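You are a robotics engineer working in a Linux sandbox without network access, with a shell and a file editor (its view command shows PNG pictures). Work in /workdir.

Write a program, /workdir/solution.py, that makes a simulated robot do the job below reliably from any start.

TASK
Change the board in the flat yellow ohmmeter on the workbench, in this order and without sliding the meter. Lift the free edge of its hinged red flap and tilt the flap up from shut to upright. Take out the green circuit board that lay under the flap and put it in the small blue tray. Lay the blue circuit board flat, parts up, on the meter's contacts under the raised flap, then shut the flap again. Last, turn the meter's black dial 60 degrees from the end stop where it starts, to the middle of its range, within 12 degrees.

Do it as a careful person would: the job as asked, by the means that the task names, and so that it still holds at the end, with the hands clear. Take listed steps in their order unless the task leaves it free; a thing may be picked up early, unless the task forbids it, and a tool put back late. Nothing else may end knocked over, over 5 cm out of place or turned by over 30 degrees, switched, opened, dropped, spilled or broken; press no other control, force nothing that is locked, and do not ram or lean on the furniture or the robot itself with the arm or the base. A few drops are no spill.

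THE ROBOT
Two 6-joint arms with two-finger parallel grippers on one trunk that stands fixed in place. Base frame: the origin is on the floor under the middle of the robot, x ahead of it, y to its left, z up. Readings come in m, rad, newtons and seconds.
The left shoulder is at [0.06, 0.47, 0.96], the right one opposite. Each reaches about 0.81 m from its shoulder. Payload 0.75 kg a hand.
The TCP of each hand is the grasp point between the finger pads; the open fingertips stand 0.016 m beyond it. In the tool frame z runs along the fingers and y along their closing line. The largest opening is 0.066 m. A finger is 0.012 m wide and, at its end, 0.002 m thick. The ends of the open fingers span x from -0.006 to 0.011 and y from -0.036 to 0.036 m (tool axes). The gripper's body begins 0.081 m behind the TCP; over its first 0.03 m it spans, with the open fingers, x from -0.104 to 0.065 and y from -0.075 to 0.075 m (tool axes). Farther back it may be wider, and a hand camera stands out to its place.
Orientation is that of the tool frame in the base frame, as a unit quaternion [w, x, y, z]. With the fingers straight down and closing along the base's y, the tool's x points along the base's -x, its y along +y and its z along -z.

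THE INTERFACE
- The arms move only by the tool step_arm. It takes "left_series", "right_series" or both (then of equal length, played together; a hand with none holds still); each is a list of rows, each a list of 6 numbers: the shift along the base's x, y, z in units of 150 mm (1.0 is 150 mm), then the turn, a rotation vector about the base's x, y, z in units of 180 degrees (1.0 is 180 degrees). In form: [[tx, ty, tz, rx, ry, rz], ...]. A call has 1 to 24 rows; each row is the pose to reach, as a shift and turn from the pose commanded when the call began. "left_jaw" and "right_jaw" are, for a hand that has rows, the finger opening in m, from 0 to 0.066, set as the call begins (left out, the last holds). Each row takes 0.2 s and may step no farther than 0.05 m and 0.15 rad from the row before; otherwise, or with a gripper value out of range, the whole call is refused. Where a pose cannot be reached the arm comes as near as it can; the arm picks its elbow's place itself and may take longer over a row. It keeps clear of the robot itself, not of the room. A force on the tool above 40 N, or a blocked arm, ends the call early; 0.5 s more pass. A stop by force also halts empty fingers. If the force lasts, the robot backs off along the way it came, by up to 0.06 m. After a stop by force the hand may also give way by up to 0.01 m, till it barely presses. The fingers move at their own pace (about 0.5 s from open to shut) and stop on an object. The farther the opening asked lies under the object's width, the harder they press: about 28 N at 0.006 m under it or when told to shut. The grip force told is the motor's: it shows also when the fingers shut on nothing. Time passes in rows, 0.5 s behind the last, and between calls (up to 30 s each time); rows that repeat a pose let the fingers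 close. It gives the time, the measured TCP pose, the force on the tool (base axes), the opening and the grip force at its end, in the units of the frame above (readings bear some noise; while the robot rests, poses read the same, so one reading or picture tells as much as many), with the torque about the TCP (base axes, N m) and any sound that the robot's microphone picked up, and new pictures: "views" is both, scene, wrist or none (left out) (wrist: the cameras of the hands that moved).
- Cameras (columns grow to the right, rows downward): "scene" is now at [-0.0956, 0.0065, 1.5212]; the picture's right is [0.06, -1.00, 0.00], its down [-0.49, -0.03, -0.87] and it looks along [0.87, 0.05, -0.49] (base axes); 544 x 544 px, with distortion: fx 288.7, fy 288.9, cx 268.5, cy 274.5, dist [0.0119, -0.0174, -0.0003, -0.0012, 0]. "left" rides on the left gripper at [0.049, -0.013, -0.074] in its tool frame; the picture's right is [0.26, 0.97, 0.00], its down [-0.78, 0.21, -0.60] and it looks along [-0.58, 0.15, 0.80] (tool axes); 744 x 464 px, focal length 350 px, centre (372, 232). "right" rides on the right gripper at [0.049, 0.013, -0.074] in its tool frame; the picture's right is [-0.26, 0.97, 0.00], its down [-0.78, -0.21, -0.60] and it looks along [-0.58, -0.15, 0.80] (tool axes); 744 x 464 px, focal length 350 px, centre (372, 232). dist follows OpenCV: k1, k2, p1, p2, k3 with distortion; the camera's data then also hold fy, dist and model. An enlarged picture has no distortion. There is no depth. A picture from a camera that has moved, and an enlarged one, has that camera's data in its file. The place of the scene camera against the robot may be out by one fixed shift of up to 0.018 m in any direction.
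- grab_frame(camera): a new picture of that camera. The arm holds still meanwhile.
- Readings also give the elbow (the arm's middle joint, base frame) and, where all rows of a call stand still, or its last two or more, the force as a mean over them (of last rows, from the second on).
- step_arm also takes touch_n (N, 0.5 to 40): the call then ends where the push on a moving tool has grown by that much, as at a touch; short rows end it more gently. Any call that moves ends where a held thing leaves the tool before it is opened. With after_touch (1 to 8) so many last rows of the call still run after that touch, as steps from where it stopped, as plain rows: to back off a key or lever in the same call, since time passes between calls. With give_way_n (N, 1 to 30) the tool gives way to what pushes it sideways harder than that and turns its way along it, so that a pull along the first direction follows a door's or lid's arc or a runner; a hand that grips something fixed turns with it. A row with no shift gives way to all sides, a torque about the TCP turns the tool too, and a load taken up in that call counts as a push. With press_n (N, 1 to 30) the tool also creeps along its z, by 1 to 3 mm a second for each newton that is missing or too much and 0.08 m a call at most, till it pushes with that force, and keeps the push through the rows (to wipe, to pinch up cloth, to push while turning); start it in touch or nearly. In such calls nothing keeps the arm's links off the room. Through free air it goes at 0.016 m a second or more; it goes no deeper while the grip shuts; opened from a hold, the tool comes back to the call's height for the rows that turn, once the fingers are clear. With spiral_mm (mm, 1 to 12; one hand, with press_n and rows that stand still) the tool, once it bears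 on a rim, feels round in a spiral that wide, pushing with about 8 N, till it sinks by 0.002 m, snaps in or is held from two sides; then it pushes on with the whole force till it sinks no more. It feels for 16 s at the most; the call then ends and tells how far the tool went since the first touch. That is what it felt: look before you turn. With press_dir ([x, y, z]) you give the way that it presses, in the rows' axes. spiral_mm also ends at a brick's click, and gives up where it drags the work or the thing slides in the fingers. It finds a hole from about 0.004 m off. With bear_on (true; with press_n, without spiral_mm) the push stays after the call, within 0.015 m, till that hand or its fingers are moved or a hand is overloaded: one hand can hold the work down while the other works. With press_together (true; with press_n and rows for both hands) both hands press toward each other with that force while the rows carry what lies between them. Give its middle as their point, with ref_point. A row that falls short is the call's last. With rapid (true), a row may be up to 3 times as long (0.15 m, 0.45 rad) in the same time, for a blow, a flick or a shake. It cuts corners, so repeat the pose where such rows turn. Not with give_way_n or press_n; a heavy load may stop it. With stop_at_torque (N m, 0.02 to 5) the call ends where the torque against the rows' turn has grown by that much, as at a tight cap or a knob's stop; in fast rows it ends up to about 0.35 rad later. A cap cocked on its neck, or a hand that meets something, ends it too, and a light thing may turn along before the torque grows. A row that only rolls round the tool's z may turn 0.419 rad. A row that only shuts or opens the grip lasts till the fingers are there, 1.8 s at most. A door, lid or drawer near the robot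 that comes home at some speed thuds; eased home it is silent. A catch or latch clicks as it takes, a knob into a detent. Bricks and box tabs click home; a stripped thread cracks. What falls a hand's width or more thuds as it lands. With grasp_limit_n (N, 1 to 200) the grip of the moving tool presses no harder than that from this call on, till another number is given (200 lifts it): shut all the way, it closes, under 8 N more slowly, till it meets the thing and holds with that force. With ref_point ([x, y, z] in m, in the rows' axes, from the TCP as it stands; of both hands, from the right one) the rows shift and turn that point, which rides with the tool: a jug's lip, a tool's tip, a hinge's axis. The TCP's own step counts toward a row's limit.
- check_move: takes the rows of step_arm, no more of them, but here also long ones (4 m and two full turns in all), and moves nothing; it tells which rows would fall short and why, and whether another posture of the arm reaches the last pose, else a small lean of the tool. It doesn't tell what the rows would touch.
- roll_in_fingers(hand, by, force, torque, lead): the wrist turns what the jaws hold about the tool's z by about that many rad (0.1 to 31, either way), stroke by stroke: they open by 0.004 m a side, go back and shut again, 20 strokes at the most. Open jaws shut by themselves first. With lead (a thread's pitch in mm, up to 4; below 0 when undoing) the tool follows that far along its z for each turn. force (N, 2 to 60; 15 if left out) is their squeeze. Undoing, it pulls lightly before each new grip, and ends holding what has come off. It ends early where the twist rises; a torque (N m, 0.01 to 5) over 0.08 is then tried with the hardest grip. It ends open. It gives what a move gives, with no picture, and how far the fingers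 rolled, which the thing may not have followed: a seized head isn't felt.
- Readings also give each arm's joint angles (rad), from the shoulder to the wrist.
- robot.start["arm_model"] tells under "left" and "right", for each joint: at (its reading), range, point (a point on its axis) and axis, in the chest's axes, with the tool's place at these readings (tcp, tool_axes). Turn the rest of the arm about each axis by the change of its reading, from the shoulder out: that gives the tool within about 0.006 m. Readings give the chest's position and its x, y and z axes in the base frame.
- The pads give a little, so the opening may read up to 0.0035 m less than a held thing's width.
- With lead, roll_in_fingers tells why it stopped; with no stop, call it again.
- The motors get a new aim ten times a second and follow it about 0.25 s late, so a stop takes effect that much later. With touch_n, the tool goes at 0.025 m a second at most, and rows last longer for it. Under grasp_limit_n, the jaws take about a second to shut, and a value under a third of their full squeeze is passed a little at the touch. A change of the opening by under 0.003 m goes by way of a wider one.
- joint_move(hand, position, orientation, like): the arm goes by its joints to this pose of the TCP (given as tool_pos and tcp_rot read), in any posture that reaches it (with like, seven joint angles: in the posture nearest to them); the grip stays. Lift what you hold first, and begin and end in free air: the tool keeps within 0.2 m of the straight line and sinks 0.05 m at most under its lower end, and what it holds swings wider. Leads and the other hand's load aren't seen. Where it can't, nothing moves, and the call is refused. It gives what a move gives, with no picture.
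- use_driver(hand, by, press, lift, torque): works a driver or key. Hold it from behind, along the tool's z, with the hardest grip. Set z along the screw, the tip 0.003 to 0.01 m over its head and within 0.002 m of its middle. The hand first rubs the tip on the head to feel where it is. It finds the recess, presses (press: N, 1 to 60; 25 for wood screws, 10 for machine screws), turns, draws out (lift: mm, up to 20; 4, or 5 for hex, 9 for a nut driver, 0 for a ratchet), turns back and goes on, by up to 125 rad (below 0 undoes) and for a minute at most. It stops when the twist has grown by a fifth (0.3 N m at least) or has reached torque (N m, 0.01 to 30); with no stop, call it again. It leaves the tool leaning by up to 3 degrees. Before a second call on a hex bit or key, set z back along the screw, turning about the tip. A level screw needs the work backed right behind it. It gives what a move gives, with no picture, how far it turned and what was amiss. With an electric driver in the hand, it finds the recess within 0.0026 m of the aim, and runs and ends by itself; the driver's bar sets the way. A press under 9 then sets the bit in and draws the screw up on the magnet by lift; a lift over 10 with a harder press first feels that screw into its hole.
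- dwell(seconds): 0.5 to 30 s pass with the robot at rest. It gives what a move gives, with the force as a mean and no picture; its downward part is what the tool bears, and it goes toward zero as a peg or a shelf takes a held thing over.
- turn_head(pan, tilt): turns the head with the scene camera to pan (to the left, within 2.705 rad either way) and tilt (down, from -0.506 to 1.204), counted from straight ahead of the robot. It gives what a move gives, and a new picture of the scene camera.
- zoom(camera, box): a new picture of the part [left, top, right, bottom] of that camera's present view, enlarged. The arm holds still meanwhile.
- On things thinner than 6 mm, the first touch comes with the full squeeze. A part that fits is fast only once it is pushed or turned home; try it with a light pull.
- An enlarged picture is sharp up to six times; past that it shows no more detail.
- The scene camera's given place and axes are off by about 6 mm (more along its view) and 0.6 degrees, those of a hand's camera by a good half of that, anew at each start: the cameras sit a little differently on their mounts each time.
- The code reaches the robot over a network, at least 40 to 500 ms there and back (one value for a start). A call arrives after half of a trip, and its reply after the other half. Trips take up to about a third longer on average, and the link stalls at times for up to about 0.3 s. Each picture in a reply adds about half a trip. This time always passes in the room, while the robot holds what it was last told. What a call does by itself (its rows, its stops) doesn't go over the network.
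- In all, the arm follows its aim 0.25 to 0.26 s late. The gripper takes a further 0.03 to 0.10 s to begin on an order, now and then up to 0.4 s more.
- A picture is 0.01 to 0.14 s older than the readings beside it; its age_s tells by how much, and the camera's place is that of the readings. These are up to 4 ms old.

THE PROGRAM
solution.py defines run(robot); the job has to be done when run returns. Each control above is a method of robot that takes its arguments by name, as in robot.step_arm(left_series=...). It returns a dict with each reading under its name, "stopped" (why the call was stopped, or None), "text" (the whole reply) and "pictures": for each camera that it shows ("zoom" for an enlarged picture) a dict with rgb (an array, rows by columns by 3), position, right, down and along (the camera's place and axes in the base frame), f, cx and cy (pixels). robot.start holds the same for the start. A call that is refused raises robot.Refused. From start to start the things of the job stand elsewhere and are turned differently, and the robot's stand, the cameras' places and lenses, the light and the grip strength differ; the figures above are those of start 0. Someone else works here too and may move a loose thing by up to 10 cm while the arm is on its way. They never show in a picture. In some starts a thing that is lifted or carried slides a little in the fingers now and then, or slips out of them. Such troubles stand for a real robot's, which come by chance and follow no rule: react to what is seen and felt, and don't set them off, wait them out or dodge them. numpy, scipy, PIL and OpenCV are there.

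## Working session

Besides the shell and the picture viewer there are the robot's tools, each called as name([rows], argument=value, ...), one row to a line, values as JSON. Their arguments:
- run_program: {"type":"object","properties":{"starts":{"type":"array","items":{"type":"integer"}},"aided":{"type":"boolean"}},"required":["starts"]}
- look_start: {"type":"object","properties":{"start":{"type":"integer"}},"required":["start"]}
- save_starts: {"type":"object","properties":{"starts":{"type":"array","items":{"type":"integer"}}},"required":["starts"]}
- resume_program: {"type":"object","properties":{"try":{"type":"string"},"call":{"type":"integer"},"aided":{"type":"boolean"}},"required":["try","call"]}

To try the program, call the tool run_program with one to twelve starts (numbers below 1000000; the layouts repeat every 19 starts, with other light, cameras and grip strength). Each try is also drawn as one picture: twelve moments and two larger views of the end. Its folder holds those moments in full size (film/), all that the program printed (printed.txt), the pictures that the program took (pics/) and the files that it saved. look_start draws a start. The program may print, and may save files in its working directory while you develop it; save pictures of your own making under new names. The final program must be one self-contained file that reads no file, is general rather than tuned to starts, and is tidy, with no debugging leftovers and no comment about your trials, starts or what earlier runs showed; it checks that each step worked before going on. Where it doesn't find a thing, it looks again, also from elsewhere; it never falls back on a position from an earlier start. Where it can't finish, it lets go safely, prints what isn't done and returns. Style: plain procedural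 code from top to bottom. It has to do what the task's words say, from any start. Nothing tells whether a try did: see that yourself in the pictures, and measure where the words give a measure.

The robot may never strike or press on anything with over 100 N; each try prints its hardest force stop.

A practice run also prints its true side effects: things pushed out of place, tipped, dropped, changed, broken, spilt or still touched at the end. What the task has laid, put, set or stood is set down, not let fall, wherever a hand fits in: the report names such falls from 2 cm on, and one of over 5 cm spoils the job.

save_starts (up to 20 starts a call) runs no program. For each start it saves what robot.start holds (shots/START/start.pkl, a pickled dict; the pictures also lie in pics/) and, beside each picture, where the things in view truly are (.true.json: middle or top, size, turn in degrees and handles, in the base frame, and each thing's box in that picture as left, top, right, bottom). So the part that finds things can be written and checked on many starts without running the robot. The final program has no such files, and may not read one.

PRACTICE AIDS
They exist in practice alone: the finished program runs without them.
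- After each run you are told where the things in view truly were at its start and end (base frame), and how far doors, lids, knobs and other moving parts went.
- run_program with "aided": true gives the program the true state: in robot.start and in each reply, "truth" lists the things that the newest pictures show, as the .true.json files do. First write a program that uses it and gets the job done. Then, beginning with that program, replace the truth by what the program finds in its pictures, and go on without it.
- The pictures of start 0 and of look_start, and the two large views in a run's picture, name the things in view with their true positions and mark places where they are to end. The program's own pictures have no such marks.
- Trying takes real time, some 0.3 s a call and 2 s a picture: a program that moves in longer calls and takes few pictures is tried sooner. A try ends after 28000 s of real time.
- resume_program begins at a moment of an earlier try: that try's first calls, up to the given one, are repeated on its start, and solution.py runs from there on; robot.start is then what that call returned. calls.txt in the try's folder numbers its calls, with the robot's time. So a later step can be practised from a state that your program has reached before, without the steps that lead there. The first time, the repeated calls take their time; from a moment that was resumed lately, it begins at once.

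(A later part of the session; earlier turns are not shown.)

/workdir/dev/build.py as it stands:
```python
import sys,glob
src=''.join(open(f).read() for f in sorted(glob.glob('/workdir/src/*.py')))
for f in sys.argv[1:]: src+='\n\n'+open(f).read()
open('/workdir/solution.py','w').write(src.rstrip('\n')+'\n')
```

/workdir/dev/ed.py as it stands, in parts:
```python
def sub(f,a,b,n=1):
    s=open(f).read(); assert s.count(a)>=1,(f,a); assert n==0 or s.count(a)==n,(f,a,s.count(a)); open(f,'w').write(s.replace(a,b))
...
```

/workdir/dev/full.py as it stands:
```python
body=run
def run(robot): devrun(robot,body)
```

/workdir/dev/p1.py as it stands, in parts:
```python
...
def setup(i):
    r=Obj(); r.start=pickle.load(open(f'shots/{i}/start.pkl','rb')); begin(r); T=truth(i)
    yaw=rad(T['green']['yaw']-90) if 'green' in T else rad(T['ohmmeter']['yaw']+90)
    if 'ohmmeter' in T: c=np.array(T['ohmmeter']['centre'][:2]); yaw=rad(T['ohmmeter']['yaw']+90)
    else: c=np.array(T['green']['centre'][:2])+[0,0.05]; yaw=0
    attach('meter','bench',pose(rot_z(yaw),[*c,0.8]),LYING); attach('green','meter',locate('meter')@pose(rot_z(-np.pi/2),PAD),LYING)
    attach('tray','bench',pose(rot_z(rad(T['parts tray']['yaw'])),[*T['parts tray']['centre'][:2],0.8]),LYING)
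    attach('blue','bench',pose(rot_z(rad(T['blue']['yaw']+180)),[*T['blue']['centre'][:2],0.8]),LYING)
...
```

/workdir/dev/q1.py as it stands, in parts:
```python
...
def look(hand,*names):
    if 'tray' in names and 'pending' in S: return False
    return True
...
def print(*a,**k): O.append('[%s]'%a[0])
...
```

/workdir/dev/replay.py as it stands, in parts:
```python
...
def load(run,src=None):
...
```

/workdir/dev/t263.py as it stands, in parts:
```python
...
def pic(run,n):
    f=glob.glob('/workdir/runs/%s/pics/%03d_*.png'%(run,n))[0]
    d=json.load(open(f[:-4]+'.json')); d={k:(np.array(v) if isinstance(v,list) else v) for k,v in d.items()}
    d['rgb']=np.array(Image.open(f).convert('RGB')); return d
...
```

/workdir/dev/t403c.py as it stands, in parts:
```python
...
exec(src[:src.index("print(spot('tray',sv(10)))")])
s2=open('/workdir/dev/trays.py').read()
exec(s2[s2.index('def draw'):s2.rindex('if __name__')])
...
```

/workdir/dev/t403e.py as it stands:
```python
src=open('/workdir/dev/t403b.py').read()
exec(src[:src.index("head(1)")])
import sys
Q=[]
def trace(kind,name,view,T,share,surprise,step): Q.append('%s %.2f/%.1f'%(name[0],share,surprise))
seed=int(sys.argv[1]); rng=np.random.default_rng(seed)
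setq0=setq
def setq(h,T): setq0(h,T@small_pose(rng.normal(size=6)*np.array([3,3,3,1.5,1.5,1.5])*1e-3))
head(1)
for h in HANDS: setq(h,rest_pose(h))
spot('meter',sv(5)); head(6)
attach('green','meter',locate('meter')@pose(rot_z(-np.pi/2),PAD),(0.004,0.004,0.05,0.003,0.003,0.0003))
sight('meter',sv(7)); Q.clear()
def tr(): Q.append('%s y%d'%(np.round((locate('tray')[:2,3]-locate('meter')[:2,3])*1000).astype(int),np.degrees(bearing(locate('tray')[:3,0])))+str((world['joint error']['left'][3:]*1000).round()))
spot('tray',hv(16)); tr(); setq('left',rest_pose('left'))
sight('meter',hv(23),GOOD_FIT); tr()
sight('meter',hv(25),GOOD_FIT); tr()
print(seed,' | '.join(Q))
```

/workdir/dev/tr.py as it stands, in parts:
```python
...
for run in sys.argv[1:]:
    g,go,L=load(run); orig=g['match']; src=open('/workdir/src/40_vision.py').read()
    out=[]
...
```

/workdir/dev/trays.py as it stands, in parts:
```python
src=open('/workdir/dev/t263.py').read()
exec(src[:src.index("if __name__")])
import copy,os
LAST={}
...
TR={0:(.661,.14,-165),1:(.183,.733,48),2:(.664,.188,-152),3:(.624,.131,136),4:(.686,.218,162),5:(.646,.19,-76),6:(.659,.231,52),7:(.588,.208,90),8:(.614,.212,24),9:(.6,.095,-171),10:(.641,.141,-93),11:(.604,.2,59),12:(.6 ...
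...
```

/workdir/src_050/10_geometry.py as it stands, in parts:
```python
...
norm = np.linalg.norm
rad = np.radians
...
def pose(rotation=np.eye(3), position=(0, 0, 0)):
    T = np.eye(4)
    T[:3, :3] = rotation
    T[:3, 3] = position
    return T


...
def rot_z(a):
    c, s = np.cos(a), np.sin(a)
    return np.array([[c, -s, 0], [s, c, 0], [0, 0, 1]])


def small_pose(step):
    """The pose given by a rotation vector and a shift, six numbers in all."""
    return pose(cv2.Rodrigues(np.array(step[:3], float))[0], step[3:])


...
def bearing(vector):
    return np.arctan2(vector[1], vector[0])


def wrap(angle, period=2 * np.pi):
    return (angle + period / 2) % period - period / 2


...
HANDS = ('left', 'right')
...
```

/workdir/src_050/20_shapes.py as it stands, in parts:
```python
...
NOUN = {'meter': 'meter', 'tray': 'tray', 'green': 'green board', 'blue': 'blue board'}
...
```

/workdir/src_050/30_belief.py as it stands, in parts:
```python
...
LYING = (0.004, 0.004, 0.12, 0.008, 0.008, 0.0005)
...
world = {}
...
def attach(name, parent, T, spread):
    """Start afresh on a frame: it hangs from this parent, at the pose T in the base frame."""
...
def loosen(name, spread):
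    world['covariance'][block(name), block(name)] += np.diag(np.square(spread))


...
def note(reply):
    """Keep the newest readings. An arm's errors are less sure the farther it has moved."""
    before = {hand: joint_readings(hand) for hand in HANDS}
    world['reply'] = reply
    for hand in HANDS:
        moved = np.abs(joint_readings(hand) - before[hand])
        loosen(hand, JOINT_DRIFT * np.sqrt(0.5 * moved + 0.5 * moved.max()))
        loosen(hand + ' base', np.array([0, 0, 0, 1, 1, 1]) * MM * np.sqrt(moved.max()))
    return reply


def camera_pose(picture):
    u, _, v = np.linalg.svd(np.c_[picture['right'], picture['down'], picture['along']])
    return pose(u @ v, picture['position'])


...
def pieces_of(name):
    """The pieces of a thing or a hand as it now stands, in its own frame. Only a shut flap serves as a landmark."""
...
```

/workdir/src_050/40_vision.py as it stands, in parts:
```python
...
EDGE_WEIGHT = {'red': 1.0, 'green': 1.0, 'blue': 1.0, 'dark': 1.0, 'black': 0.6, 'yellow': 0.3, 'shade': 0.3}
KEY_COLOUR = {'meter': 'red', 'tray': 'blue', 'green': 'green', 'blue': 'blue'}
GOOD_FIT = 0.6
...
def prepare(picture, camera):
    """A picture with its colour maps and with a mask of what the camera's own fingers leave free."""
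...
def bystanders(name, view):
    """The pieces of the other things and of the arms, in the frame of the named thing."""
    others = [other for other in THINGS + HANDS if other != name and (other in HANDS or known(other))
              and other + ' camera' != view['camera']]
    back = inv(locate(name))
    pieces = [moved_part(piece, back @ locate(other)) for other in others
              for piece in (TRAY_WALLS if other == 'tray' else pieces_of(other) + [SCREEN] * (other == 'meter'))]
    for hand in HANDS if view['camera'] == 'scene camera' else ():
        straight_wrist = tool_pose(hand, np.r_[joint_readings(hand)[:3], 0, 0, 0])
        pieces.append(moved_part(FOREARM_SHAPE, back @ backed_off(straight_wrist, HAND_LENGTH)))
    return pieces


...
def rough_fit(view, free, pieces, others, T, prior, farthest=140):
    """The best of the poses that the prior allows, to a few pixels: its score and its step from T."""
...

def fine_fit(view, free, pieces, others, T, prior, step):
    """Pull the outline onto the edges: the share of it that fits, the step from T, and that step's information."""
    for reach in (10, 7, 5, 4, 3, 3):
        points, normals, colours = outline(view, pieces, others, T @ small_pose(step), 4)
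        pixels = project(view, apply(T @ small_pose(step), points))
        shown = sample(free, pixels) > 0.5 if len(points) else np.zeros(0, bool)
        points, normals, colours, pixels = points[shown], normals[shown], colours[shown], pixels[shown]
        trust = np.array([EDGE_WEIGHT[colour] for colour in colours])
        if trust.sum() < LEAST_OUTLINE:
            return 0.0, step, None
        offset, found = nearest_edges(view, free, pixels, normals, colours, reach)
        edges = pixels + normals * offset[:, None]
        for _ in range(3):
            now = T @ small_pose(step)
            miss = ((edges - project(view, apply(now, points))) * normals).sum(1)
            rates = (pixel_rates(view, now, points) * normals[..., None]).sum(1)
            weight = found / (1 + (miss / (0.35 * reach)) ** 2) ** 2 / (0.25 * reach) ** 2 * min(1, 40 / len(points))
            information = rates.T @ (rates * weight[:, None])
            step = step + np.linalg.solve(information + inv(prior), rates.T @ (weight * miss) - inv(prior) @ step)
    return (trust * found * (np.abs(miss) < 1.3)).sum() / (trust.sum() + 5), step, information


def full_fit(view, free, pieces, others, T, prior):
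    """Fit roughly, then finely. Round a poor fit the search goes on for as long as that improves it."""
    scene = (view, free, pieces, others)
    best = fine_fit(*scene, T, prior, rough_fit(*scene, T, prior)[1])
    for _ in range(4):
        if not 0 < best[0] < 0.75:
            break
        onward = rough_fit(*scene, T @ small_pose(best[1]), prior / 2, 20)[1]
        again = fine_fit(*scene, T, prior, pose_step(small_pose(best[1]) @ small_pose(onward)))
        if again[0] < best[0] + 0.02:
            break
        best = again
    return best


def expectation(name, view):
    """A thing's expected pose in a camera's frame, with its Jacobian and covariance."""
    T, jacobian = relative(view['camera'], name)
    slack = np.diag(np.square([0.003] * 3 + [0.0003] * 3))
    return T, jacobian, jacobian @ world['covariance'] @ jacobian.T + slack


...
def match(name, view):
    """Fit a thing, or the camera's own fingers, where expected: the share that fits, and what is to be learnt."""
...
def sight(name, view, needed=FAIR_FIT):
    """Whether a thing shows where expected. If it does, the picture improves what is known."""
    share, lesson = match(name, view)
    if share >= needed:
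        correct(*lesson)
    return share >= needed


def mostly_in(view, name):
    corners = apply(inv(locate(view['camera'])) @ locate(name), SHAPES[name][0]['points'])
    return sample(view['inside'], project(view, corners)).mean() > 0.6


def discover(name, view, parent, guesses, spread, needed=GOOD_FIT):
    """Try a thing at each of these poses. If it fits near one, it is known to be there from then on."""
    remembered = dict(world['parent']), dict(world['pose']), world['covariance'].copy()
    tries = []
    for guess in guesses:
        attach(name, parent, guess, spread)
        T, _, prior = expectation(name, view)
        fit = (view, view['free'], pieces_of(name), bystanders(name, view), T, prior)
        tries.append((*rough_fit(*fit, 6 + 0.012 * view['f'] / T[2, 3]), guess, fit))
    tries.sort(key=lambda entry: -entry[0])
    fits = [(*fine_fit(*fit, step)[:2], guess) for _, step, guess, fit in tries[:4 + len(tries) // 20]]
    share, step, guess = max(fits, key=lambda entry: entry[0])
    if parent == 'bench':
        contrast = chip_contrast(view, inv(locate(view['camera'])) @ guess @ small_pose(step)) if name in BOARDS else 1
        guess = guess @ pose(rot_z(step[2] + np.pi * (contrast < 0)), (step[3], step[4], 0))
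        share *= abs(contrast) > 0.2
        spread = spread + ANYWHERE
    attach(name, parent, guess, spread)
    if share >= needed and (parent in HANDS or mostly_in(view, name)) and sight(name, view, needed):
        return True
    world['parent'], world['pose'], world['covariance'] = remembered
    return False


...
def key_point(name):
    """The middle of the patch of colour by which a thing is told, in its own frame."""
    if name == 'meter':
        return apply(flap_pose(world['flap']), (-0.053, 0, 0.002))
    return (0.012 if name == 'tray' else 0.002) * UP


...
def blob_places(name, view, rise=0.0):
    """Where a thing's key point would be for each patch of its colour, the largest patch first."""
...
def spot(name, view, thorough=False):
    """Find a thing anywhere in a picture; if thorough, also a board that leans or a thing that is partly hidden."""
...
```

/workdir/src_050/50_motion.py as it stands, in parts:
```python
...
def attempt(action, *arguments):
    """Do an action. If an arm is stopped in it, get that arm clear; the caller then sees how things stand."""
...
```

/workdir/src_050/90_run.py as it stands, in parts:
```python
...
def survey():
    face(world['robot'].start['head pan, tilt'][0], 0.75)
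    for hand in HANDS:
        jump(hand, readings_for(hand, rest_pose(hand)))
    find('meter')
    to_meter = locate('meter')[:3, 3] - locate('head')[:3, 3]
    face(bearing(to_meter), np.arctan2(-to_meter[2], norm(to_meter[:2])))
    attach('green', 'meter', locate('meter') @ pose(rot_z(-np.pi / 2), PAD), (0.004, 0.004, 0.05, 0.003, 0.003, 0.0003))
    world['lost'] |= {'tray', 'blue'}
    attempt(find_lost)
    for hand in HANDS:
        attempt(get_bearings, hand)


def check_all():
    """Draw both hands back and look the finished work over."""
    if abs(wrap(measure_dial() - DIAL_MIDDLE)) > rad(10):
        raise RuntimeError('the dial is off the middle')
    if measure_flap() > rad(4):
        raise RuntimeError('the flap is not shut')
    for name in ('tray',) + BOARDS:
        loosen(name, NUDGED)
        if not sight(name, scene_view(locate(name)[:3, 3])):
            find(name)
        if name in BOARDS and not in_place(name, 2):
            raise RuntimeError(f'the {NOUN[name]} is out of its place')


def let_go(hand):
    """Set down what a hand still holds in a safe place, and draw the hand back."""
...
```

```bash
cd /workdir && cat > dev/trays2.py <<'E'
src=open('/workdir/dev/trays.py').read()
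exec(src[:src.rindex("if __name__")])
import inspect,re
V=open('/workdir/src/40_vision.py').read()
f=V[V.index('def fine_fit'):V.index('def full_fit')]
f=f.replace("    return (trust * found *","    LAST['alt']=[(trust*found*w).sum()/(trust.sum()+5) for w in (np.abs(miss)<1.3,np.abs(miss)<2.2,np.clip((3-np.abs(miss))/2,0,1))]\n    return (trust * found *")
exec(f)
def one(run):
    s=int(run.split('start')[1]); x,y,a=TR[s%19]
    fs=sorted(os.path.basename(f) for f in glob.glob('/workdir/runs/%s/pics/*.png'%run))
    if not {'005_zoom.png','006_scene.png','007_zoom.png','008_scene.png'}<=set(fs): return []
    setup(run,1,[])
    if not spot('meter',prepare(pic(run,5),'scene')): return []
    world['pose']['head']=camera_pose(pic(run,6)); loosen('scene camera',(0.003,)*3+(0.004,)*3)
    sight('meter',prepare(pic(run,7),'scene'))
    out=[]; seen=[]
    for n in range(9,20):
        if '%03d_zoom.png'%n not in fs: break
        v=prepare(pic(run,n),'scene')
        for place in blob_places('tray',v)[:5]:
            if any(norm(place-p)<0.004 for p in seen): continue
            seen.append(place); res=[]
            for yaw in rad(np.arange(0,180,20)):
                g=pose(rot_z(yaw),place-key_point('tray')); attach('tray','bench',g,LYING)
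                T,_,prior=expectation('tray',v); fit=(v,v['free'],pieces_of('tray'),bystanders('tray',v),T,prior)
                sc,step=rough_fit(*fit,6+0.012*v['f']/T[2,3]); LAST['alt']=[0,0,0]
                sh,step,_=fine_fit(*fit,step); G=g@small_pose(step)
                attach('tray','bench',G,LYING)
                d=norm(G[:2,3]-(x,y)); e=abs(np.degrees(wrap(bearing(G[:3,0])-rad(a),np.pi)))
                kind='other' if d>0.04 else 'true' if e<6 else 'quarter' if e>80 else 'skew'
                if mostly_in(v,'tray'): res.append((run,n,kind,sc,LAST['alt']))
                del world['pose']['tray']
            out+=res
    return out
k=int(sys.argv[1])
runs=[os.path.basename(r) for r in sorted(glob.glob('/workdir/runs/0[345]?_start*')) if int(os.path.basename(r)[:3])>=37]
res=[]
for run in runs[k::2]: res+=one(run)
pickle.dump(res,open('/tmp/tr%d.pkl'%k,'wb'))
E
time (python3 dev/trays2.py 0 & python3 dev/trays2.py 1; wait); python3 - <<'E'
import pickle,numpy as np
res=pickle.load(open('/tmp/tr0.pkl','rb'))+pickle.load(open('/tmp/tr1.pkl','rb'))
runs=sorted({r[0] for r in res}); print(len(runs))
for j in range(3):
    B={k:np.array([max([e[4][j] for e in res if e[0]==r and e[2]==k]+[0]) for r in runs]) for k in ('true','quarter','skew','other')}
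    print(j,'true lowest',np.sort(B['true'])[:8].round(2),*[(k,np.sort(B[k])[-4:].round(2)) for k in ('quarter','skew','other')], 'margin',np.sort(B['true']-B['quarter'])[:4].round(2))
print([runs[i] for i in np.argsort(B['true'])[:5]])
E
```

```text
49
0 true lowest [0.62 0.64 0.65 0.66 0.67 0.69 0.69 0.7 ] ('quarter', array([0.65, 0.65, 0.67, 0.7 ])) ('skew', array([0.22, 0.23, 0.25, 0.25])) ('other', array([0.54, 0.55, 0.55, 0.55])) margin [0.06 0.07 0.08 0.1 ]
1 true lowest [0.73 0.75 0.76 0.77 0.79 0.8  0.8  0.8 ] ('quarter', array([0.68, 0.68, 0.69, 0.71])) ('skew', array([0.33, 0.33, 0.35, 0.38])) ('other', array([0.55, 0.56, 0.56, 0.57])) margin [0.11 0.12 0.14 0.14]
2 true lowest [0.7  0.73 0.73 0.74 0.75 0.76 0.76 0.76] ('quarter', array([0.67, 0.67, 0.68, 0.7 ])) ('skew', array([0.3 , 0.31, 0.32, 0.36])) ('other', array([0.55, 0.55, 0.56, 0.57])) margin [0.08 0.1  0.12 0.12]
['046_start362', '045_start343', '046_start400', '043_start324', '046_start346']
real	0m50.606s
user	1m36.878s
sys	0m1.116s
```

```bash
cd /workdir && cat dev/ed.py && python3 - <<'E'
exec(open('dev/ed.py').read())
sub(V,"""    return (trust * found * (np.abs(miss) < 1.3)).sum() / (trust.sum() + 5), step, information""",
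"""    close = np.abs(miss) < np.where(np.isin(colours, TRAY_COLOURS), 2.2, 1.3)
    return (trust * found * close).sum() / (trust.sum() + 5), step, information""")
sub(V,"""KEY_COLOUR = ""","""TRAY_COLOURS = ('dark', 'shade')
KEY_COLOUR = """)
sub(V,"""    share, step, guess = max(fits, key=lambda entry: entry[0])
""","""    share, step, guess = max(fits, key=lambda entry: entry[0])
    if name == 'tray':
        crosswise = guess @ pose(rot_z(step[2] + np.pi / 2), (step[3], step[4], 0))
        attach(name, parent, crosswise, spread)
        crosswise_share, (_, _, crosswise_step, _) = match(name, view)
        if crosswise_share > share:
            share, step, guess = crosswise_share, crosswise_step, crosswise
""")
sub(V,'''    """Try a thing at each of these poses. If it fits near one, it is known to be there from then on."""''',
'''    """Try a thing at each of these poses. If it fits near one, it is known to be there from then on.

    The tray is nearly square, so its best fit is also tried a quarter turn round.
    """''')
sub(R,"""    world['lost'] |= {'tray', 'blue'}
    attempt(find_lost)
    for hand in HANDS:
        attempt(get_bearings, hand)
""","""    for hand in HANDS:
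        attempt(get_bearings, hand)
    world['lost'] |= {'tray', 'blue'}
    attempt(find_lost)
""")
sub(R,"""            raise RuntimeError(f'the {NOUN[name]} is out of its place')
""","""            raise RuntimeError(f'the {NOUN[name]} is out of its place')
    for hand in HANDS:
        attempt(withdraw, hand)
""")
E
grep -n "support not in" src/*.py
```

```text
def sub(f,a,b,n=1):
    s=open(f).read(); assert s.count(a)>=1,(f,a); assert n==0 or s.count(a)==n,(f,a,s.count(a)); open(f,'w').write(s.replace(a,b))
def redef(f,name,new):
    s=open(f).read(); i=s.index('\ndef %s('%name)+1; j=s.find('\n\n\n',i)
    if j<0: j=len(s.rstrip('\n'))
    open(f,'w').write(s[:i]+new.strip('\n')+s[j:])
G='src/10_geometry.py'; S='src/20_shapes.py'; B='src/30_belief.py'; V='src/40_vision.py'; M='src/50_motion.py'; K='src/60_looking.py'; F='src/70_flap.py'; D='src/80_boards.py'; X='src/85_dial.py'; R='src/90_run.py'
src/80_boards.py:294:    if not look(hand, support) and support not in world['sought']:
```

```bash
cd /workdir && python3 - <<'E'
exec(open('dev/ed.py').read())
sub(D,"""    if not look(hand, support) and support not in world['sought']:""","""    if not look(hand, support) and support not in world['sought'] - world['lost']:""")
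E
python3 dev/t403e.py 21 | cut -c1-250; python3 dev/t403b.py | head -12; seq 24 47 | xargs -P 2 -I{} python3 dev/t403e.py {} | awk -F'|' '{print $1,$2,$3,$4,$NF}' | cut -c1-150 | sort -k5 | awk 'NR<=3||NR>21'; python3 dev/final.py; for k in none tray blue; do timeout 280 python3 dev/q1.py $k 1 2>&1 | tail -3; done
```

```text
21 l 0.96/3.2 | t 0.62/3.1 | t 0.94/3.2 | [ 47 193] y-18[-42.  74.  -9.] | l 0.75/0.5 | m 0.78/3.0 | [ 72 209] y-17[-27.  52.   1.] | l 0.72/0.5 | m 0.88/1.9 | [ 72 209] y-17[-10.  44. -11.]
  meter  scene camera  share 0.84 surprise 0.4 [-0.1 -4.9  0.4 -0.   0.   6. ]
True
  meter  scene camera  share 0.94 surprise 0.4 [-0.2 -0.7 -0.6 -1.2  0.4  0.6]
    meter [0 0 0] y0 green [  0 -50  34] y-89 bench 0.8022 jerr [0. 0. 0. 0. 0. 0.]
  tray   scene camera  share 0.57 surprise 0.6 [-1.3 -0.8  1.1 -4.2 -7.7  0.1]
  tray   scene camera  share 0.86 surprise 1.8 [  1.4 -12.1  -3.6   0.7   0.8   0.7]
True
  left   left camera   share 0.96 surprise 3.2 [ 0.4 -5.1  4.7 -4.6 -0.6  7.5]
  tray   left camera   share 0.63 surprise 2.9 [ 73.4 -33.7  -0.5  -1.4  24.3  -5. ]
  tray   left camera   share 0.94 surprise 2.9 [-28.9  96.2  -1.9   4.4   0.    9.7]
True
    meter [0 0 0] y0 tray [ 50 190   0] y161 green [  0 -50  34] y-89 bench 0.7864 jerr [ -0.    6.   16.  -35.5  67.9  -8. ]
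30 l 0.96/3.2   t 0.59/3.1   t 0.94/3.1   [ 48 191] y161[-36.  72.  -8.]   [ 73 207] y162[ -7.  48. -22.]
38 l 0.96/3.2   t 0.60/2.7   t 0.94/2.9   [ 46 187] y161[-38.  68.  -8.]   [ 68 204] y162[-11.  42.  -9.]
36 l 0.96/3.2   t 0.60/2.8   t 0.94/2.9   [ 47 188] y161[-39.  69.  -9.]   [ 68 206] y162[ -3.  53. -15.]
41 l 0.96/3.2   t 0.75/2.8   t 0.94/3.0   [ 45 193] y-18[-34.  70.  -9.]   [ 66 207] y-17[ -2.  47. -22.]
43 l 0.96/3.2   t 0.77/3.5   t 0.94/3.0   [ 47 189] y-18[-37.  70.  -8.]   [ 72 204] y-17[ -3.  53. -16.]
35 l 0.96/3.2   t 0.77/3.5   t 0.94/3.0   [ 48 189] y-18[-32.  70.  -9.]   [ 68 207] y-17[ -2.  50. -23.]
unused top-level: [] dups: []
glide undefined {'opening', 'stride'}
1832 lines; longest 120 ; odd blanks 0
1(1) OK | pick l 35/33 c25 r291 lay tray 128/33 z4 r286 | pick l 48/33 c25 r427 lay meter 75/33 z34 r302 3s
1(1) OK [245 712] R305 | pick l 35/33 c25 r291 lay tray 128/33 z4 r286 MOVED lay tray 127/33 z4 r318 2s
1(1) OK [641 497] R582 | pick l 47/33 c25 r489 lay meter 75/33 z34 r302 1s
```

```bash
cd /workdir && python3 dev/build.py dev/tail.py dev/full.py && df -h /workdir | tail -1
```

```text
/dev/vda        252G  6.0G   76G   8% /
```

run_program(starts=[413,414,415,416,417,418,419,420,421,422,423,424])

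```text
start 413: the program ran to its end; ended at 225 s after 110 calls; force stops 0; side effects: none; picture: runs/052_start413/film.png
truly, at the start (base frame, m): ohmmeter clamp middle [0.6, -0.129, 0.871], turned to -0.0 degrees (shut 0.0, open 100.0); circuit board middle [0.608, -0.129, 0.84], turned 90.0 degrees; parts tray middle [0.596, 0.098, 0.812], turned 93.0 degrees; circuit board middle [0.652, -0.236, 0.806], turned 0.0 degrees; ohmmeter range dial middle [0.586, -0.034, 0.846], turned to -0.0 degrees (shut 0.0, open 120.0); battery middle [0.59, -0.299, 0.807], turned 180.0 degrees; ohmmeter middle [0.608, -0.079, 0.833], turned -90.0 degrees
truly, at the end (base frame, m): ohmmeter clamp middle [0.6, -0.129, 0.871], turned to -0.0 degrees (shut 0.0, open 100.0); circuit board middle [0.604, 0.097, 0.81], turned -175.0 degrees; parts tray middle [0.596, 0.096, 0.812], turned 94.0 degrees; circuit board middle [0.608, -0.129, 0.84], turned 90.0 degrees; ohmmeter contacts top [0.608, -0.129, 0.834], turned -90.0 degrees; ohmmeter range dial middle [0.587, -0.034, 0.846], turned to 58.7 degrees (shut 0.0, open 120.0)
truly, parts that move: ohmmeter clamp turns from 0 (shut) to 100 (open) degrees: -0 at the start, -0 to 93.6 on the way, -0 at the end; ohmmeter range dial turns from 0 (shut) to 120 (open) degrees: -0 at the start, -0 to 58.7 on the way, 58.7 at the end; pillar drill chuck guard turns from 0 (shut) to 120 (open) degrees: 0 at the start, 0 to 0 on the way, 0 at the end; pillar drill chuck turns from 0 (shut) to 360 (open) degrees: 0 at the start, 0 to 0 on the way, 0 at the end; pillar drill quill slides from 0 (shut) to 60 (open) mm: -0 at the start, -0 to -0 on the way, -0 at the end; disc sander switch turns from 0 (shut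) to 50 (open) degrees: -0 at the start, -0 to -0 on the way, -0 at the end; workshop bench second drawer slides from 0 (shut) to 330 (open) mm: 0 at the start, 0 to 0 on the way, 0 at the end; pillar drill feed lever turns from 0 (shut) to 90 (open) degrees: -0 at the start, -0 to -0 on the way, -0 at the end
The board is changed and the dial is set.
calls 110 cpu 19

start 414: the program ran to its end; ended at 298 s after 132 calls; force stops 0; side effects: none; picture: runs/052_start414/film.png
truly, at the start (base frame, m): ohmmeter clamp middle [0.6, -0.185, 0.871], turned to -0.0 degrees (shut 0.0, open 100.0); circuit board middle [0.608, -0.185, 0.84], turned 90.0 degrees; parts tray middle [0.677, 0.149, 0.812], turned -174.0 degrees; circuit board middle [0.725, -0.268, 0.806], turned -86.0 degrees; ohmmeter range dial middle [0.586, -0.09, 0.846], turned to -0.0 degrees (shut 0.0, open 120.0); ohmmeter middle [0.608, -0.135, 0.833], turned -90.0 degrees
truly, at the end (base frame, m): ohmmeter clamp middle [0.599, -0.184, 0.871], turned to -0.0 degrees (shut 0.0, open 100.0); circuit board middle [0.681, 0.148, 0.81], turned -173.0 degrees; parts tray middle [0.677, 0.149, 0.812], turned -174.0 degrees; circuit board middle [0.606, -0.184, 0.84], turned -90.0 degrees; ohmmeter range dial middle [0.585, -0.089, 0.846], turned to 61.2 degrees (shut 0.0, open 120.0)
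truly, parts that move: ohmmeter clamp turns from 0 (shut) to 100 (open) degrees: -0 at the start, -0 to 93.7 on the way, -0 at the end; ohmmeter range dial turns from 0 (shut) to 120 (open) degrees: -0 at the start, -0 to 61.2 on the way, 61.2 at the end; pillar drill chuck guard turns from 0 (shut) to 120 (open) degrees: 0 at the start, 0 to 0 on the way, 0 at the end; pillar drill chuck turns from 0 (shut) to 360 (open) degrees: 0 at the start, 0 to 0 on the way, 0 at the end; pillar drill quill slides from 0 (shut) to 60 (open) mm: -0 at the start, -0 to -0 on the way, -0 at the end; pillar drill feed lever turns from 0 (shut) to 90 (open) degrees: -0 at the start, -0 to -0 on the way, -0 at the end; disc sander switch turns from 0 (shut) to 50 (open) degrees: -0 at the start, -0 to -0 on the way, -0 at the end; soldering station temperature dial turns from 0 (shut) to 180 (open) degrees: 0 at the start, 0 to 0 on the way, 0 at the end
The board is changed and the dial is set.
calls 132 cpu 43

start 415: the program ran to its end; ended at 253 s after 114 calls; force stops 0; side effects: none; picture: runs/052_start415/film.png
truly, at the start (base frame, m): ohmmeter clamp middle [0.6, -0.143, 0.871], turned to -0.0 degrees (shut 0.0, open 100.0); circuit board middle [0.608, -0.143, 0.84], turned 90.0 degrees; parts tray middle [0.615, 0.086, 0.812], turned 20.0 degrees; circuit board middle [0.68, -0.289, 0.806], turned 170.0 degrees; ohmmeter range dial middle [0.586, -0.048, 0.846], turned to -0.0 degrees (shut 0.0, open 120.0); ohmmeter middle [0.608, -0.093, 0.833], turned -90.0 degrees; battery middle [0.59, -0.313, 0.807], turned 180.0 degrees
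truly, at the end (base frame, m): ohmmeter clamp middle [0.6, -0.142, 0.871], turned to -0.0 degrees (shut 0.0, open 100.0); circuit board middle [0.615, 0.083, 0.81], turned 110.0 degrees; parts tray middle [0.615, 0.086, 0.812], turned 20.0 degrees; circuit board middle [0.605, -0.145, 0.84], turned -94.0 degrees; ohmmeter contacts top [0.608, -0.142, 0.834], turned -90.0 degrees; ohmmeter range dial middle [0.586, -0.048, 0.846], turned to 59.1 degrees (shut 0.0, open 120.0)
truly, parts that move: ohmmeter clamp turns from 0 (shut) to 100 (open) degrees: -0 at the start, -0 to 93.8 on the way, -0 at the end; ohmmeter range dial turns from 0 (shut) to 120 (open) degrees: -0 at the start, -0 to 59.1 on the way, 59.1 at the end; pillar drill chuck guard turns from 0 (shut) to 120 (open) degrees: 0 at the start, 0 to 0 on the way, 0 at the end; pillar drill chuck turns from 0 (shut) to 360 (open) degrees: 0 at the start, 0 to 0 on the way, 0 at the end; pillar drill quill slides from 0 (shut) to 60 (open) mm: -0 at the start, -0 to -0 on the way, -0 at the end; disc sander switch turns from 0 (shut) to 50 (open) degrees: -0 at the start, -0 to -0 on the way, -0 at the end; workshop bench second drawer slides from 0 (shut) to 330 (open) mm: 0 at the start, 0 to 0 on the way, 0 at the end; pillar drill feed lever turns from 0 (shut) to 90 (open) degrees: -0 at the start, -0 to -0 on the way, -0 at the end
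The board is changed and the dial is set.
calls 114 cpu 43

start 416: the program ran to its end; ended at 238 s after 120 calls; force stops 0; side effects: none; picture: runs/052_start416/film.png
truly, at the start (base frame, m): ohmmeter clamp middle [0.6, -0.112, 0.871], turned to -0.0 degrees (shut 0.0, open 100.0); circuit board middle [0.608, -0.112, 0.84], turned 90.0 degrees; parts tray middle [0.659, 0.113, 0.812], turned -90.0 degrees; circuit board middle [0.691, -0.209, 0.806], turned 13.0 degrees; ohmmeter contacts top [0.608, -0.112, 0.834], turned -90.0 degrees; ohmmeter range dial middle [0.586, -0.017, 0.846], turned to -0.0 degrees (shut 0.0, open 120.0); battery middle [0.59, -0.281, 0.807], turned 180.0 degrees; ohmmeter middle [0.608, -0.062, 0.833], turned -90.0 degrees
truly, at the end (base frame, m): ohmmeter clamp middle [0.6, -0.112, 0.871], turned to -0.0 degrees (shut 0.0, open 100.0); circuit board middle [0.661, 0.11, 0.81], turned 180.0 degrees; parts tray middle [0.659, 0.113, 0.812], turned -90.0 degrees; circuit board middle [0.608, -0.113, 0.84], turned 90.0 degrees; ohmmeter contacts top [0.608, -0.112, 0.834], turned -90.0 degrees; ohmmeter range dial middle [0.586, -0.017, 0.846], turned to 59.5 degrees (shut 0.0, open 120.0)
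truly, parts that move: ohmmeter clamp turns from 0 (shut) to 100 (open) degrees: -0 at the start, -0 to 93.9 on the way, -0 at the end; ohmmeter range dial turns from 0 (shut) to 120 (open) degrees: -0 at the start, -0 to 59.5 on the way, 59.5 at the end; pillar drill chuck guard turns from 0 (shut) to 120 (open) degrees: 0 at the start, 0 to 0 on the way, 0 at the end; pillar drill chuck turns from 0 (shut) to 360 (open) degrees: 0 at the start, 0 to 0 on the way, 0 at the end; pillar drill quill slides from 0 (shut) to 60 (open) mm: -0 at the start, -0 to -0 on the way, -0 at the end; disc sander switch turns from 0 (shut) to 50 (open) degrees: -0 at the start, -0 to -0 on the way, -0 at the end; workshop bench second drawer slides from 0 (shut) to 330 (open) mm: 0 at the start, 0 to 0 on the way, 0 at the end; pillar drill feed lever turns from 0 (shut) to 90 (open) degrees: -0 at the start, -0 to -0 on the way, -0 at the end
The board is changed and the dial is set.
calls 120 cpu 19

start 417: the program ran to its end; ended at 284 s after 148 calls; force stops 0; side effects: none; picture: runs/052_start417/film.png
truly, at the start (base frame, m): ohmmeter clamp middle [0.66, -0.16, 0.871], turned to -0.0 degrees (shut 0.0, open 100.0); circuit board middle [0.668, -0.16, 0.84], turned 90.0 degrees; parts tray middle [0.685, 0.185, 0.812], turned 25.0 degrees; circuit board middle [0.642, -0.261, 0.806], turned 103.0 degrees; ohmmeter range dial middle [0.646, -0.065, 0.846], turned to -0.0 degrees (shut 0.0, open 120.0); battery middle [0.651, -0.33, 0.807], turned 180.0 degrees; ohmmeter middle [0.668, -0.11, 0.833], turned -90.0 degrees
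truly, at the end (base frame, m): ohmmeter clamp middle [0.66, -0.16, 0.871], turned to -0.0 degrees (shut 0.0, open 100.0); circuit board middle [0.682, 0.182, 0.81], turned 115.0 degrees; parts tray middle [0.68, 0.183, 0.812], turned 25.0 degrees; circuit board middle [0.668, -0.16, 0.84], turned 90.0 degrees; ohmmeter range dial middle [0.646, -0.065, 0.846], turned to 61.0 degrees (shut 0.0, open 120.0); hand brush middle [0.615, -0.68, 0.839], turned 93.0 degrees
truly, parts that move: ohmmeter clamp turns from 0 (shut) to 100 (open) degrees: -0 at the start, -0 to 91.8 on the way, -0 at the end; ohmmeter range dial turns from 0 (shut) to 120 (open) degrees: -0 at the start, -0 to 61 on the way, 61 at the end; pillar drill chuck guard turns from 0 (shut) to 120 (open) degrees: 0 at the start, 0 to 0 on the way, 0 at the end; pillar drill chuck turns from 0 (shut) to 360 (open) degrees: 0 at the start, 0 to 0 on the way, 0 at the end; pillar drill quill slides from 0 (shut) to 60 (open) mm: -0 at the start, -0 to -0 on the way, -0 at the end; soldering station temperature dial turns from 0 (shut) to 180 (open) degrees: 0 at the start, 0 to 0 on the way, 0 at the end; pillar drill feed lever turns from 0 (shut) to 90 (open) degrees: -0 at the start, -0 to -0 on the way, -0 at the end; workshop bench third drawer slides from 0 (shut) to 330 (open) mm: 0 at the start, 0 to 0 on the way, 0 at the end
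The board is changed and the dial is set.
calls 148 cpu 21

start 418: the program ran to its end; ended at 263 s after 122 calls; force stops 0; side effects: none; picture: runs/052_start418/film.png
truly, at the start (base frame, m): ohmmeter clamp middle [0.6, -0.088, 0.871], turned to -0.0 degrees (shut 0.0, open 100.0); circuit board middle [0.608, -0.088, 0.84], turned 90.0 degrees; parts tray middle [0.661, 0.14, 0.812], turned -165.0 degrees; circuit board middle [0.69, -0.218, 0.806], turned 134.0 degrees; ohmmeter range dial middle [0.586, 0.007, 0.846], turned to -0.0 degrees (shut 0.0, open 120.0); ohmmeter middle [0.608, -0.038, 0.833], turned -90.0 degrees; battery middle [0.59, -0.258, 0.807], turned 180.0 degrees
truly, at the end (base frame, m): ohmmeter clamp middle [0.6, -0.088, 0.871], turned to -0.0 degrees (shut 0.0, open 100.0); circuit board middle [0.656, 0.137, 0.81], turned 110.0 degrees; parts tray middle [0.664, 0.139, 0.812], turned -166.0 degrees; circuit board middle [0.609, -0.09, 0.84], turned 90.0 degrees; ohmmeter contacts top [0.608, -0.088, 0.834], turned -90.0 degrees; ohmmeter range dial middle [0.586, 0.007, 0.846], turned to 61.0 degrees (shut 0.0, open 120.0); hand brush middle [0.615, -0.58, 0.839], turned 93.0 degrees
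truly, parts that move: ohmmeter clamp turns from 0 (shut) to 100 (open) degrees: -0 at the start, -0 to 93 on the way, -0 at the end; ohmmeter range dial turns from 0 (shut) to 120 (open) degrees: -0 at the start, -0 to 61 on the way, 61 at the end; pillar drill chuck guard turns from 0 (shut) to 120 (open) degrees: 0 at the start, 0 to 0 on the way, 0 at the end; pillar drill chuck turns from 0 (shut) to 360 (open) degrees: 0 at the start, 0 to 0 on the way, 0 at the end; pillar drill quill slides from 0 (shut) to 60 (open) mm: -0 at the start, -0 to -0 on the way, -0 at the end; pillar drill feed lever turns from 0 (shut) to 90 (open) degrees: -0 at the start, -0 to -0 on the way, -0 at the end; workshop bench third drawer slides from 0 (shut) to 330 (open) mm: 0 at the start, 0 to 0 on the way, 0 at the end; soldering station temperature dial turns from 0 (shut) to 180 (open) degrees: 0 at the start, 0 to 0 on the way, 0 at the end
The board is changed and the dial is set.
calls 122 cpu 51

start 419: the program ran to its end; ended at 205 s after 108 calls; force stops 0; side effects: none; picture: runs/052_start419/film.png
truly, at the start (base frame, m): ohmmeter clamp middle [0.402, 0.518, 0.871], turned to -0.0 degrees (shut 0.0, open 100.0); circuit board middle [0.407, 0.523, 0.84], turned 135.0 degrees; parts tray middle [0.183, 0.733, 0.812], turned 48.0 degrees; circuit board middle [0.579, 0.518, 0.806], turned -72.0 degrees; ohmmeter contacts top [0.407, 0.523, 0.834], turned -45.0 degrees; ohmmeter range dial middle [0.325, 0.575, 0.846], turned to -0.0 degrees (shut 0.0, open 120.0); ohmmeter middle [0.372, 0.559, 0.833], turned -45.0 degrees; battery middle [0.515, 0.39, 0.807], turned -135.0 degrees; pillar drill chuck guard middle [0.495, 0.744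, 0.966], turned to 0.0 degrees (shut 0.0, open 120.0); pillar drill feed lever middle [0.57, 0.749, 1.15], turned to -0.0 degrees (shut 0.0, open 90.0); pillar drill quill middle [0.523, 0.778, 1.038], slid to -0.0 (shut 0.0, open 0.06)
truly, at the end (base frame, m): ohmmeter clamp middle [0.401, 0.519, 0.871], turned to -0.0 degrees (shut 0.0, open 100.0); circuit board middle [0.181, 0.732, 0.81], turned -132.0 degrees; parts tray middle [0.183, 0.733, 0.812], turned 48.0 degrees; circuit board middle [0.407, 0.522, 0.84], turned -46.0 degrees; ohmmeter range dial middle [0.325, 0.577, 0.846], turned to 59.1 degrees (shut 0.0, open 120.0); ohmmeter middle [0.372, 0.56, 0.833], turned -46.0 degrees; battery middle [0.515, 0.39, 0.807], turned -135.0 degrees
truly, parts that move: ohmmeter clamp turns from 0 (shut) to 100 (open) degrees: -0 at the start, -0 to 93.5 on the way, -0 at the end; ohmmeter range dial turns from 0 (shut) to 120 (open) degrees: -0 at the start, -0 to 59.1 on the way, 59.1 at the end; pillar drill chuck guard turns from 0 (shut) to 120 (open) degrees: 0 at the start, 0 to 0 on the way, 0 at the end; pillar drill feed lever turns from 0 (shut) to 90 (open) degrees: -0 at the start, -0 to -0 on the way, -0 at the end; pillar drill quill slides from 0 (shut) to 60 (open) mm: -0 at the start, -0 to -0 on the way, -0 at the end; pillar drill chuck turns from 0 (shut) to 360 (open) degrees: 0 at the start, 0 to 0 on the way, 0 at the end; workshop bench third drawer slides from 0 (shut) to 330 (open) mm: 0 at the start, 0 to 0 on the way, 0 at the end; soldering station temperature dial turns from 0 (shut) to 180 (open) degrees: 0 at the start, 0 to 0 on the way, 0 at the end
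The board is changed and the dial is set.
calls 108 cpu 14

start 420: the program ran to its end; ended at 219 s after 109 calls; force stops 0; side effects: none; picture: runs/052_start420/film.png
truly, at the start (base frame, m): ohmmeter clamp middle [0.6, -0.063, 0.871], turned to -0.0 degrees (shut 0.0, open 100.0); circuit board middle [0.608, -0.063, 0.84], turned 90.0 degrees; parts tray middle [0.664, 0.188, 0.812], turned -152.0 degrees; circuit board middle [0.696, -0.166, 0.806], turned -24.0 degrees; ohmmeter contacts top [0.608, -0.063, 0.834], turned -90.0 degrees; ohmmeter range dial middle [0.586, 0.032, 0.846], turned to -0.0 degrees (shut 0.0, open 120.0); battery middle [0.59, -0.233, 0.807], turned 180.0 degrees; ohmmeter middle [0.608, -0.013, 0.833], turned -90.0 degrees
truly, at the end (base frame, m): ohmmeter clamp middle [0.6, -0.063, 0.871], turned to -0.0 degrees (shut 0.0, open 100.0); circuit board middle [0.668, 0.181, 0.81], turned 118.0 degrees; parts tray middle [0.664, 0.188, 0.812], turned -152.0 degrees; circuit board middle [0.604, -0.063, 0.84], turned -88.0 degrees; ohmmeter contacts top [0.608, -0.063, 0.834], turned -90.0 degrees; ohmmeter range dial middle [0.586, 0.032, 0.846], turned to 59.8 degrees (shut 0.0, open 120.0)
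truly, parts that move: ohmmeter clamp turns from 0 (shut) to 100 (open) degrees: -0 at the start, -0 to 92.1 on the way, -0 at the end; ohmmeter range dial turns from 0 (shut) to 120 (open) degrees: -0 at the start, -0 to 59.8 on the way, 59.8 at the end; pillar drill chuck guard turns from 0 (shut) to 120 (open) degrees: 0 at the start, 0 to 0 on the way, 0 at the end; pillar drill chuck turns from 0 (shut) to 360 (open) degrees: 0 at the start, 0 to 0 on the way, 0 at the end; pillar drill quill slides from 0 (shut) to 60 (open) mm: -0 at the start, -0 to -0 on the way, -0 at the end; pillar drill feed lever turns from 0 (shut) to 90 (open) degrees: -0 at the start, -0 to -0 on the way, -0 at the end; disc sander switch turns from 0 (shut) to 50 (open) degrees: -0 at the start, -0 to -0 on the way, -0 at the end; workshop bench third drawer slides from 0 (shut) to 330 (open) mm: 0 at the start, 0 to 0 on the way, 0 at the end
The board is changed and the dial is set.
calls 109 cpu 20

start 421: the program ran to its end; ended at 265 s after 128 calls; force stops 0; side effects: none; picture: runs/052_start421/film.png
truly, at the start (base frame, m): ohmmeter clamp middle [0.6, -0.135, 0.871], turned to -0.0 degrees (shut 0.0, open 100.0); circuit board middle [0.608, -0.135, 0.84], turned 90.0 degrees; parts tray middle [0.624, 0.131, 0.812], turned 136.0 degrees; circuit board middle [0.725, -0.237, 0.806], turned 168.0 degrees; ohmmeter range dial middle [0.586, -0.04, 0.846], turned to -0.0 degrees (shut 0.0, open 120.0); ohmmeter middle [0.608, -0.085, 0.833], turned -90.0 degrees; battery middle [0.59, -0.305, 0.807], turned 180.0 degrees
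truly, at the end (base frame, m): ohmmeter clamp middle [0.6, -0.135, 0.871], turned to -0.0 degrees (shut 0.0, open 100.0); circuit board middle [0.623, 0.131, 0.81], turned 137.0 degrees; parts tray middle [0.624, 0.131, 0.812], turned 136.0 degrees; circuit board middle [0.606, -0.136, 0.84], turned -89.0 degrees; ohmmeter contacts top [0.608, -0.135, 0.834], turned -90.0 degrees; ohmmeter range dial middle [0.586, -0.04, 0.846], turned to 61.4 degrees (shut 0.0, open 120.0)
truly, parts that move: ohmmeter clamp turns from 0 (shut) to 100 (open) degrees: -0 at the start, -0 to 92.1 on the way, -0 at the end; ohmmeter range dial turns from 0 (shut) to 120 (open) degrees: -0 at the start, -0 to 61.4 on the way, 61.4 at the end; pillar drill chuck guard turns from 0 (shut) to 120 (open) degrees: 0 at the start, 0 to 0 on the way, 0 at the end; pillar drill chuck turns from 0 (shut) to 360 (open) degrees: 0 at the start, 0 to 0 on the way, 0 at the end; pillar drill quill slides from 0 (shut) to 60 (open) mm: -0 at the start, -0 to -0 on the way, -0 at the end; disc sander switch turns from 0 (shut) to 50 (open) degrees: -0 at the start, -0 to -0 on the way, -0 at the end; workshop bench second drawer slides from 0 (shut) to 330 (open) mm: 0 at the start, 0 to 0 on the way, 0 at the end; pillar drill feed lever turns from 0 (shut) to 90 (open) degrees: -0 at the start, -0 to -0 on the way, -0 at the end
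The board is changed and the dial is set.
calls 128 cpu 24

start 422: the program ran to its end; ended at 245 s after 100 calls; force stops 0; side effects: none; picture: runs/052_start422/film.png
truly, at the start (base frame, m): ohmmeter clamp middle [0.6, -0.04, 0.871], turned to -0.0 degrees (shut 0.0, open 100.0); circuit board middle [0.608, -0.04, 0.84], turned 90.0 degrees; parts tray middle [0.686, 0.218, 0.812], turned 162.0 degrees; circuit board middle [0.7, -0.15, 0.806], turned 83.0 degrees; ohmmeter range dial middle [0.586, 0.055, 0.846], turned to -0.0 degrees (shut 0.0, open 120.0); ohmmeter middle [0.608, 0.01, 0.833], turned -90.0 degrees; battery middle [0.59, -0.21, 0.807], turned -180.0 degrees
truly, at the end (base frame, m): ohmmeter clamp middle [0.6, -0.04, 0.871], turned to -0.0 degrees (shut 0.0, open 100.0); circuit board middle [0.681, 0.22, 0.81], turned 73.0 degrees; parts tray middle [0.686, 0.218, 0.812], turned 162.0 degrees; circuit board middle [0.606, -0.041, 0.84], turned 90.0 degrees; ohmmeter contacts top [0.608, -0.04, 0.834], turned -90.0 degrees; ohmmeter range dial middle [0.586, 0.055, 0.846], turned to 60.2 degrees (shut 0.0, open 120.0); hand brush middle [0.615, -0.53, 0.839], turned 93.0 degrees
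truly, parts that move: ohmmeter clamp turns from 0 (shut) to 100 (open) degrees: -0 at the start, -0 to 93.2 on the way, -0 at the end; ohmmeter range dial turns from 0 (shut) to 120 (open) degrees: -0 at the start, -0 to 60.2 on the way, 60.2 at the end; pillar drill chuck guard turns from 0 (shut) to 120 (open) degrees: 0 at the start, 0 to 0 on the way, 0 at the end; pillar drill chuck turns from 0 (shut) to 360 (open) degrees: 0 at the start, 0 to 0 on the way, 0 at the end; pillar drill quill slides from 0 (shut) to 60 (open) mm: -0 at the start, -0 to -0 on the way, -0 at the end; pillar drill feed lever turns from 0 (shut) to 90 (open) degrees: -0 at the start, -0 to -0 on the way, -0 at the end; soldering station temperature dial turns from 0 (shut) to 180 (open) degrees: 0 at the start, 0 to 0 on the way, 0 at the end; workshop bench third drawer slides from 0 (shut) to 330 (open) mm: 0 at the start, 0 to 0 on the way, 0 at the end
The board is changed and the dial is set.
calls 100 cpu 61

start 423: the program ran to its end; ended at 263 s after 113 calls; force stops 0; side effects: none; picture: runs/052_start423/film.png
truly, at the start (base frame, m): ohmmeter clamp middle [0.6, -0.074, 0.871], turned to -0.0 degrees (shut 0.0, open 100.0); circuit board middle [0.608, -0.074, 0.84], turned 90.0 degrees; parts tray middle [0.646, 0.19, 0.812], turned -76.0 degrees; circuit board middle [0.698, -0.229, 0.806], turned 12.0 degrees; ohmmeter range dial middle [0.586, 0.021, 0.846], turned to -0.0 degrees (shut 0.0, open 120.0); ohmmeter middle [0.608, -0.024, 0.833], turned -90.0 degrees
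truly, at the end (base frame, m): ohmmeter clamp middle [0.6, -0.074, 0.871], turned to -0.0 degrees (shut 0.0, open 100.0); circuit board middle [0.641, 0.191, 0.81], turned 105.0 degrees; parts tray middle [0.644, 0.19, 0.812], turned -75.0 degrees; circuit board middle [0.607, -0.074, 0.84], turned 90.0 degrees; ohmmeter contacts top [0.608, -0.074, 0.834], turned -90.0 degrees; ohmmeter range dial middle [0.586, 0.021, 0.846], turned to 59.1 degrees (shut 0.0, open 120.0); hand brush middle [0.615, -0.68, 0.839], turned 93.0 degrees
truly, parts that move: ohmmeter clamp turns from 0 (shut) to 100 (open) degrees: -0 at the start, -0 to 93.1 on the way, -0 at the end; ohmmeter range dial turns from 0 (shut) to 120 (open) degrees: -0 at the start, -0 to 59.1 on the way, 59.1 at the end; pillar drill chuck guard turns from 0 (shut) to 120 (open) degrees: 0 at the start, 0 to 0 on the way, 0 at the end; pillar drill chuck turns from 0 (shut) to 360 (open) degrees: 0 at the start, 0 to 0 on the way, 0 at the end; pillar drill quill slides from 0 (shut) to 60 (open) mm: -0 at the start, -0 to -0 on the way, -0 at the end; pillar drill feed lever turns from 0 (shut) to 90 (open) degrees: -0 at the start, -0 to -0 on the way, -0 at the end; workshop bench third drawer slides from 0 (shut) to 330 (open) mm: 0 at the start, 0 to 0 on the way, 0 at the end; soldering station temperature dial turns from 0 (shut) to 180 (open) degrees: 0 at the start, 0 to 0 on the way, 0 at the end
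The board is changed and the dial is set.
calls 113 cpu 27

start 424: the program ran to its end; ended at 247 s after 122 calls; force stops 0; side effects: none; picture: runs/052_start424/film.png
truly, at the start (base frame, m): ohmmeter clamp middle [0.6, -0.111, 0.871], turned to -0.0 degrees (shut 0.0, open 100.0); circuit board middle [0.608, -0.111, 0.84], turned 90.0 degrees; parts tray middle [0.659, 0.231, 0.812], turned 52.0 degrees; circuit board middle [0.686, -0.233, 0.806], turned -115.0 degrees; ohmmeter range dial middle [0.586, -0.016, 0.846], turned to -0.0 degrees (shut 0.0, open 120.0); battery middle [0.59, -0.281, 0.807], turned -180.0 degrees; ohmmeter middle [0.608, -0.061, 0.833], turned -90.0 degrees
truly, at the end (base frame, m): ohmmeter clamp middle [0.6, -0.111, 0.871], turned to -0.0 degrees (shut 0.0, open 100.0); circuit board middle [0.66, 0.229, 0.81], turned 143.0 degrees; parts tray middle [0.659, 0.231, 0.812], turned 52.0 degrees; circuit board middle [0.606, -0.111, 0.84], turned -90.0 degrees; ohmmeter contacts top [0.608, -0.111, 0.834], turned -90.0 degrees; ohmmeter range dial middle [0.586, -0.016, 0.846], turned to 60.2 degrees (shut 0.0, open 120.0)
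truly, parts that move: ohmmeter clamp turns from 0 (shut) to 100 (open) degrees: -0 at the start, -0 to 92.1 on the way, -0 at the end; ohmmeter range dial turns from 0 (shut) to 120 (open) degrees: -0 at the start, -0 to 60.2 on the way, 60.2 at the end; pillar drill chuck guard turns from 0 (shut) to 120 (open) degrees: 0 at the start, 0 to 0 on the way, 0 at the end; pillar drill chuck turns from 0 (shut) to 360 (open) degrees: 0 at the start, 0 to 0 on the way, 0 at the end; pillar drill quill slides from 0 (shut) to 60 (open) mm: -0 at the start, -0 to -0 on the way, -0 at the end; pillar drill feed lever turns from 0 (shut) to 90 (open) degrees: -0 at the start, -0 to -0 on the way, -0 at the end; soldering station temperature dial turns from 0 (shut) to 180 (open) degrees: 0 at the start, 0 to 0 on the way, 0 at the end; workshop bench third drawer slides from 0 (shut) to 330 (open) mm: 0 at the start, 0 to 0 on the way, 0 at the end
The board is changed and the dial is set.
calls 122 cpu 20
```

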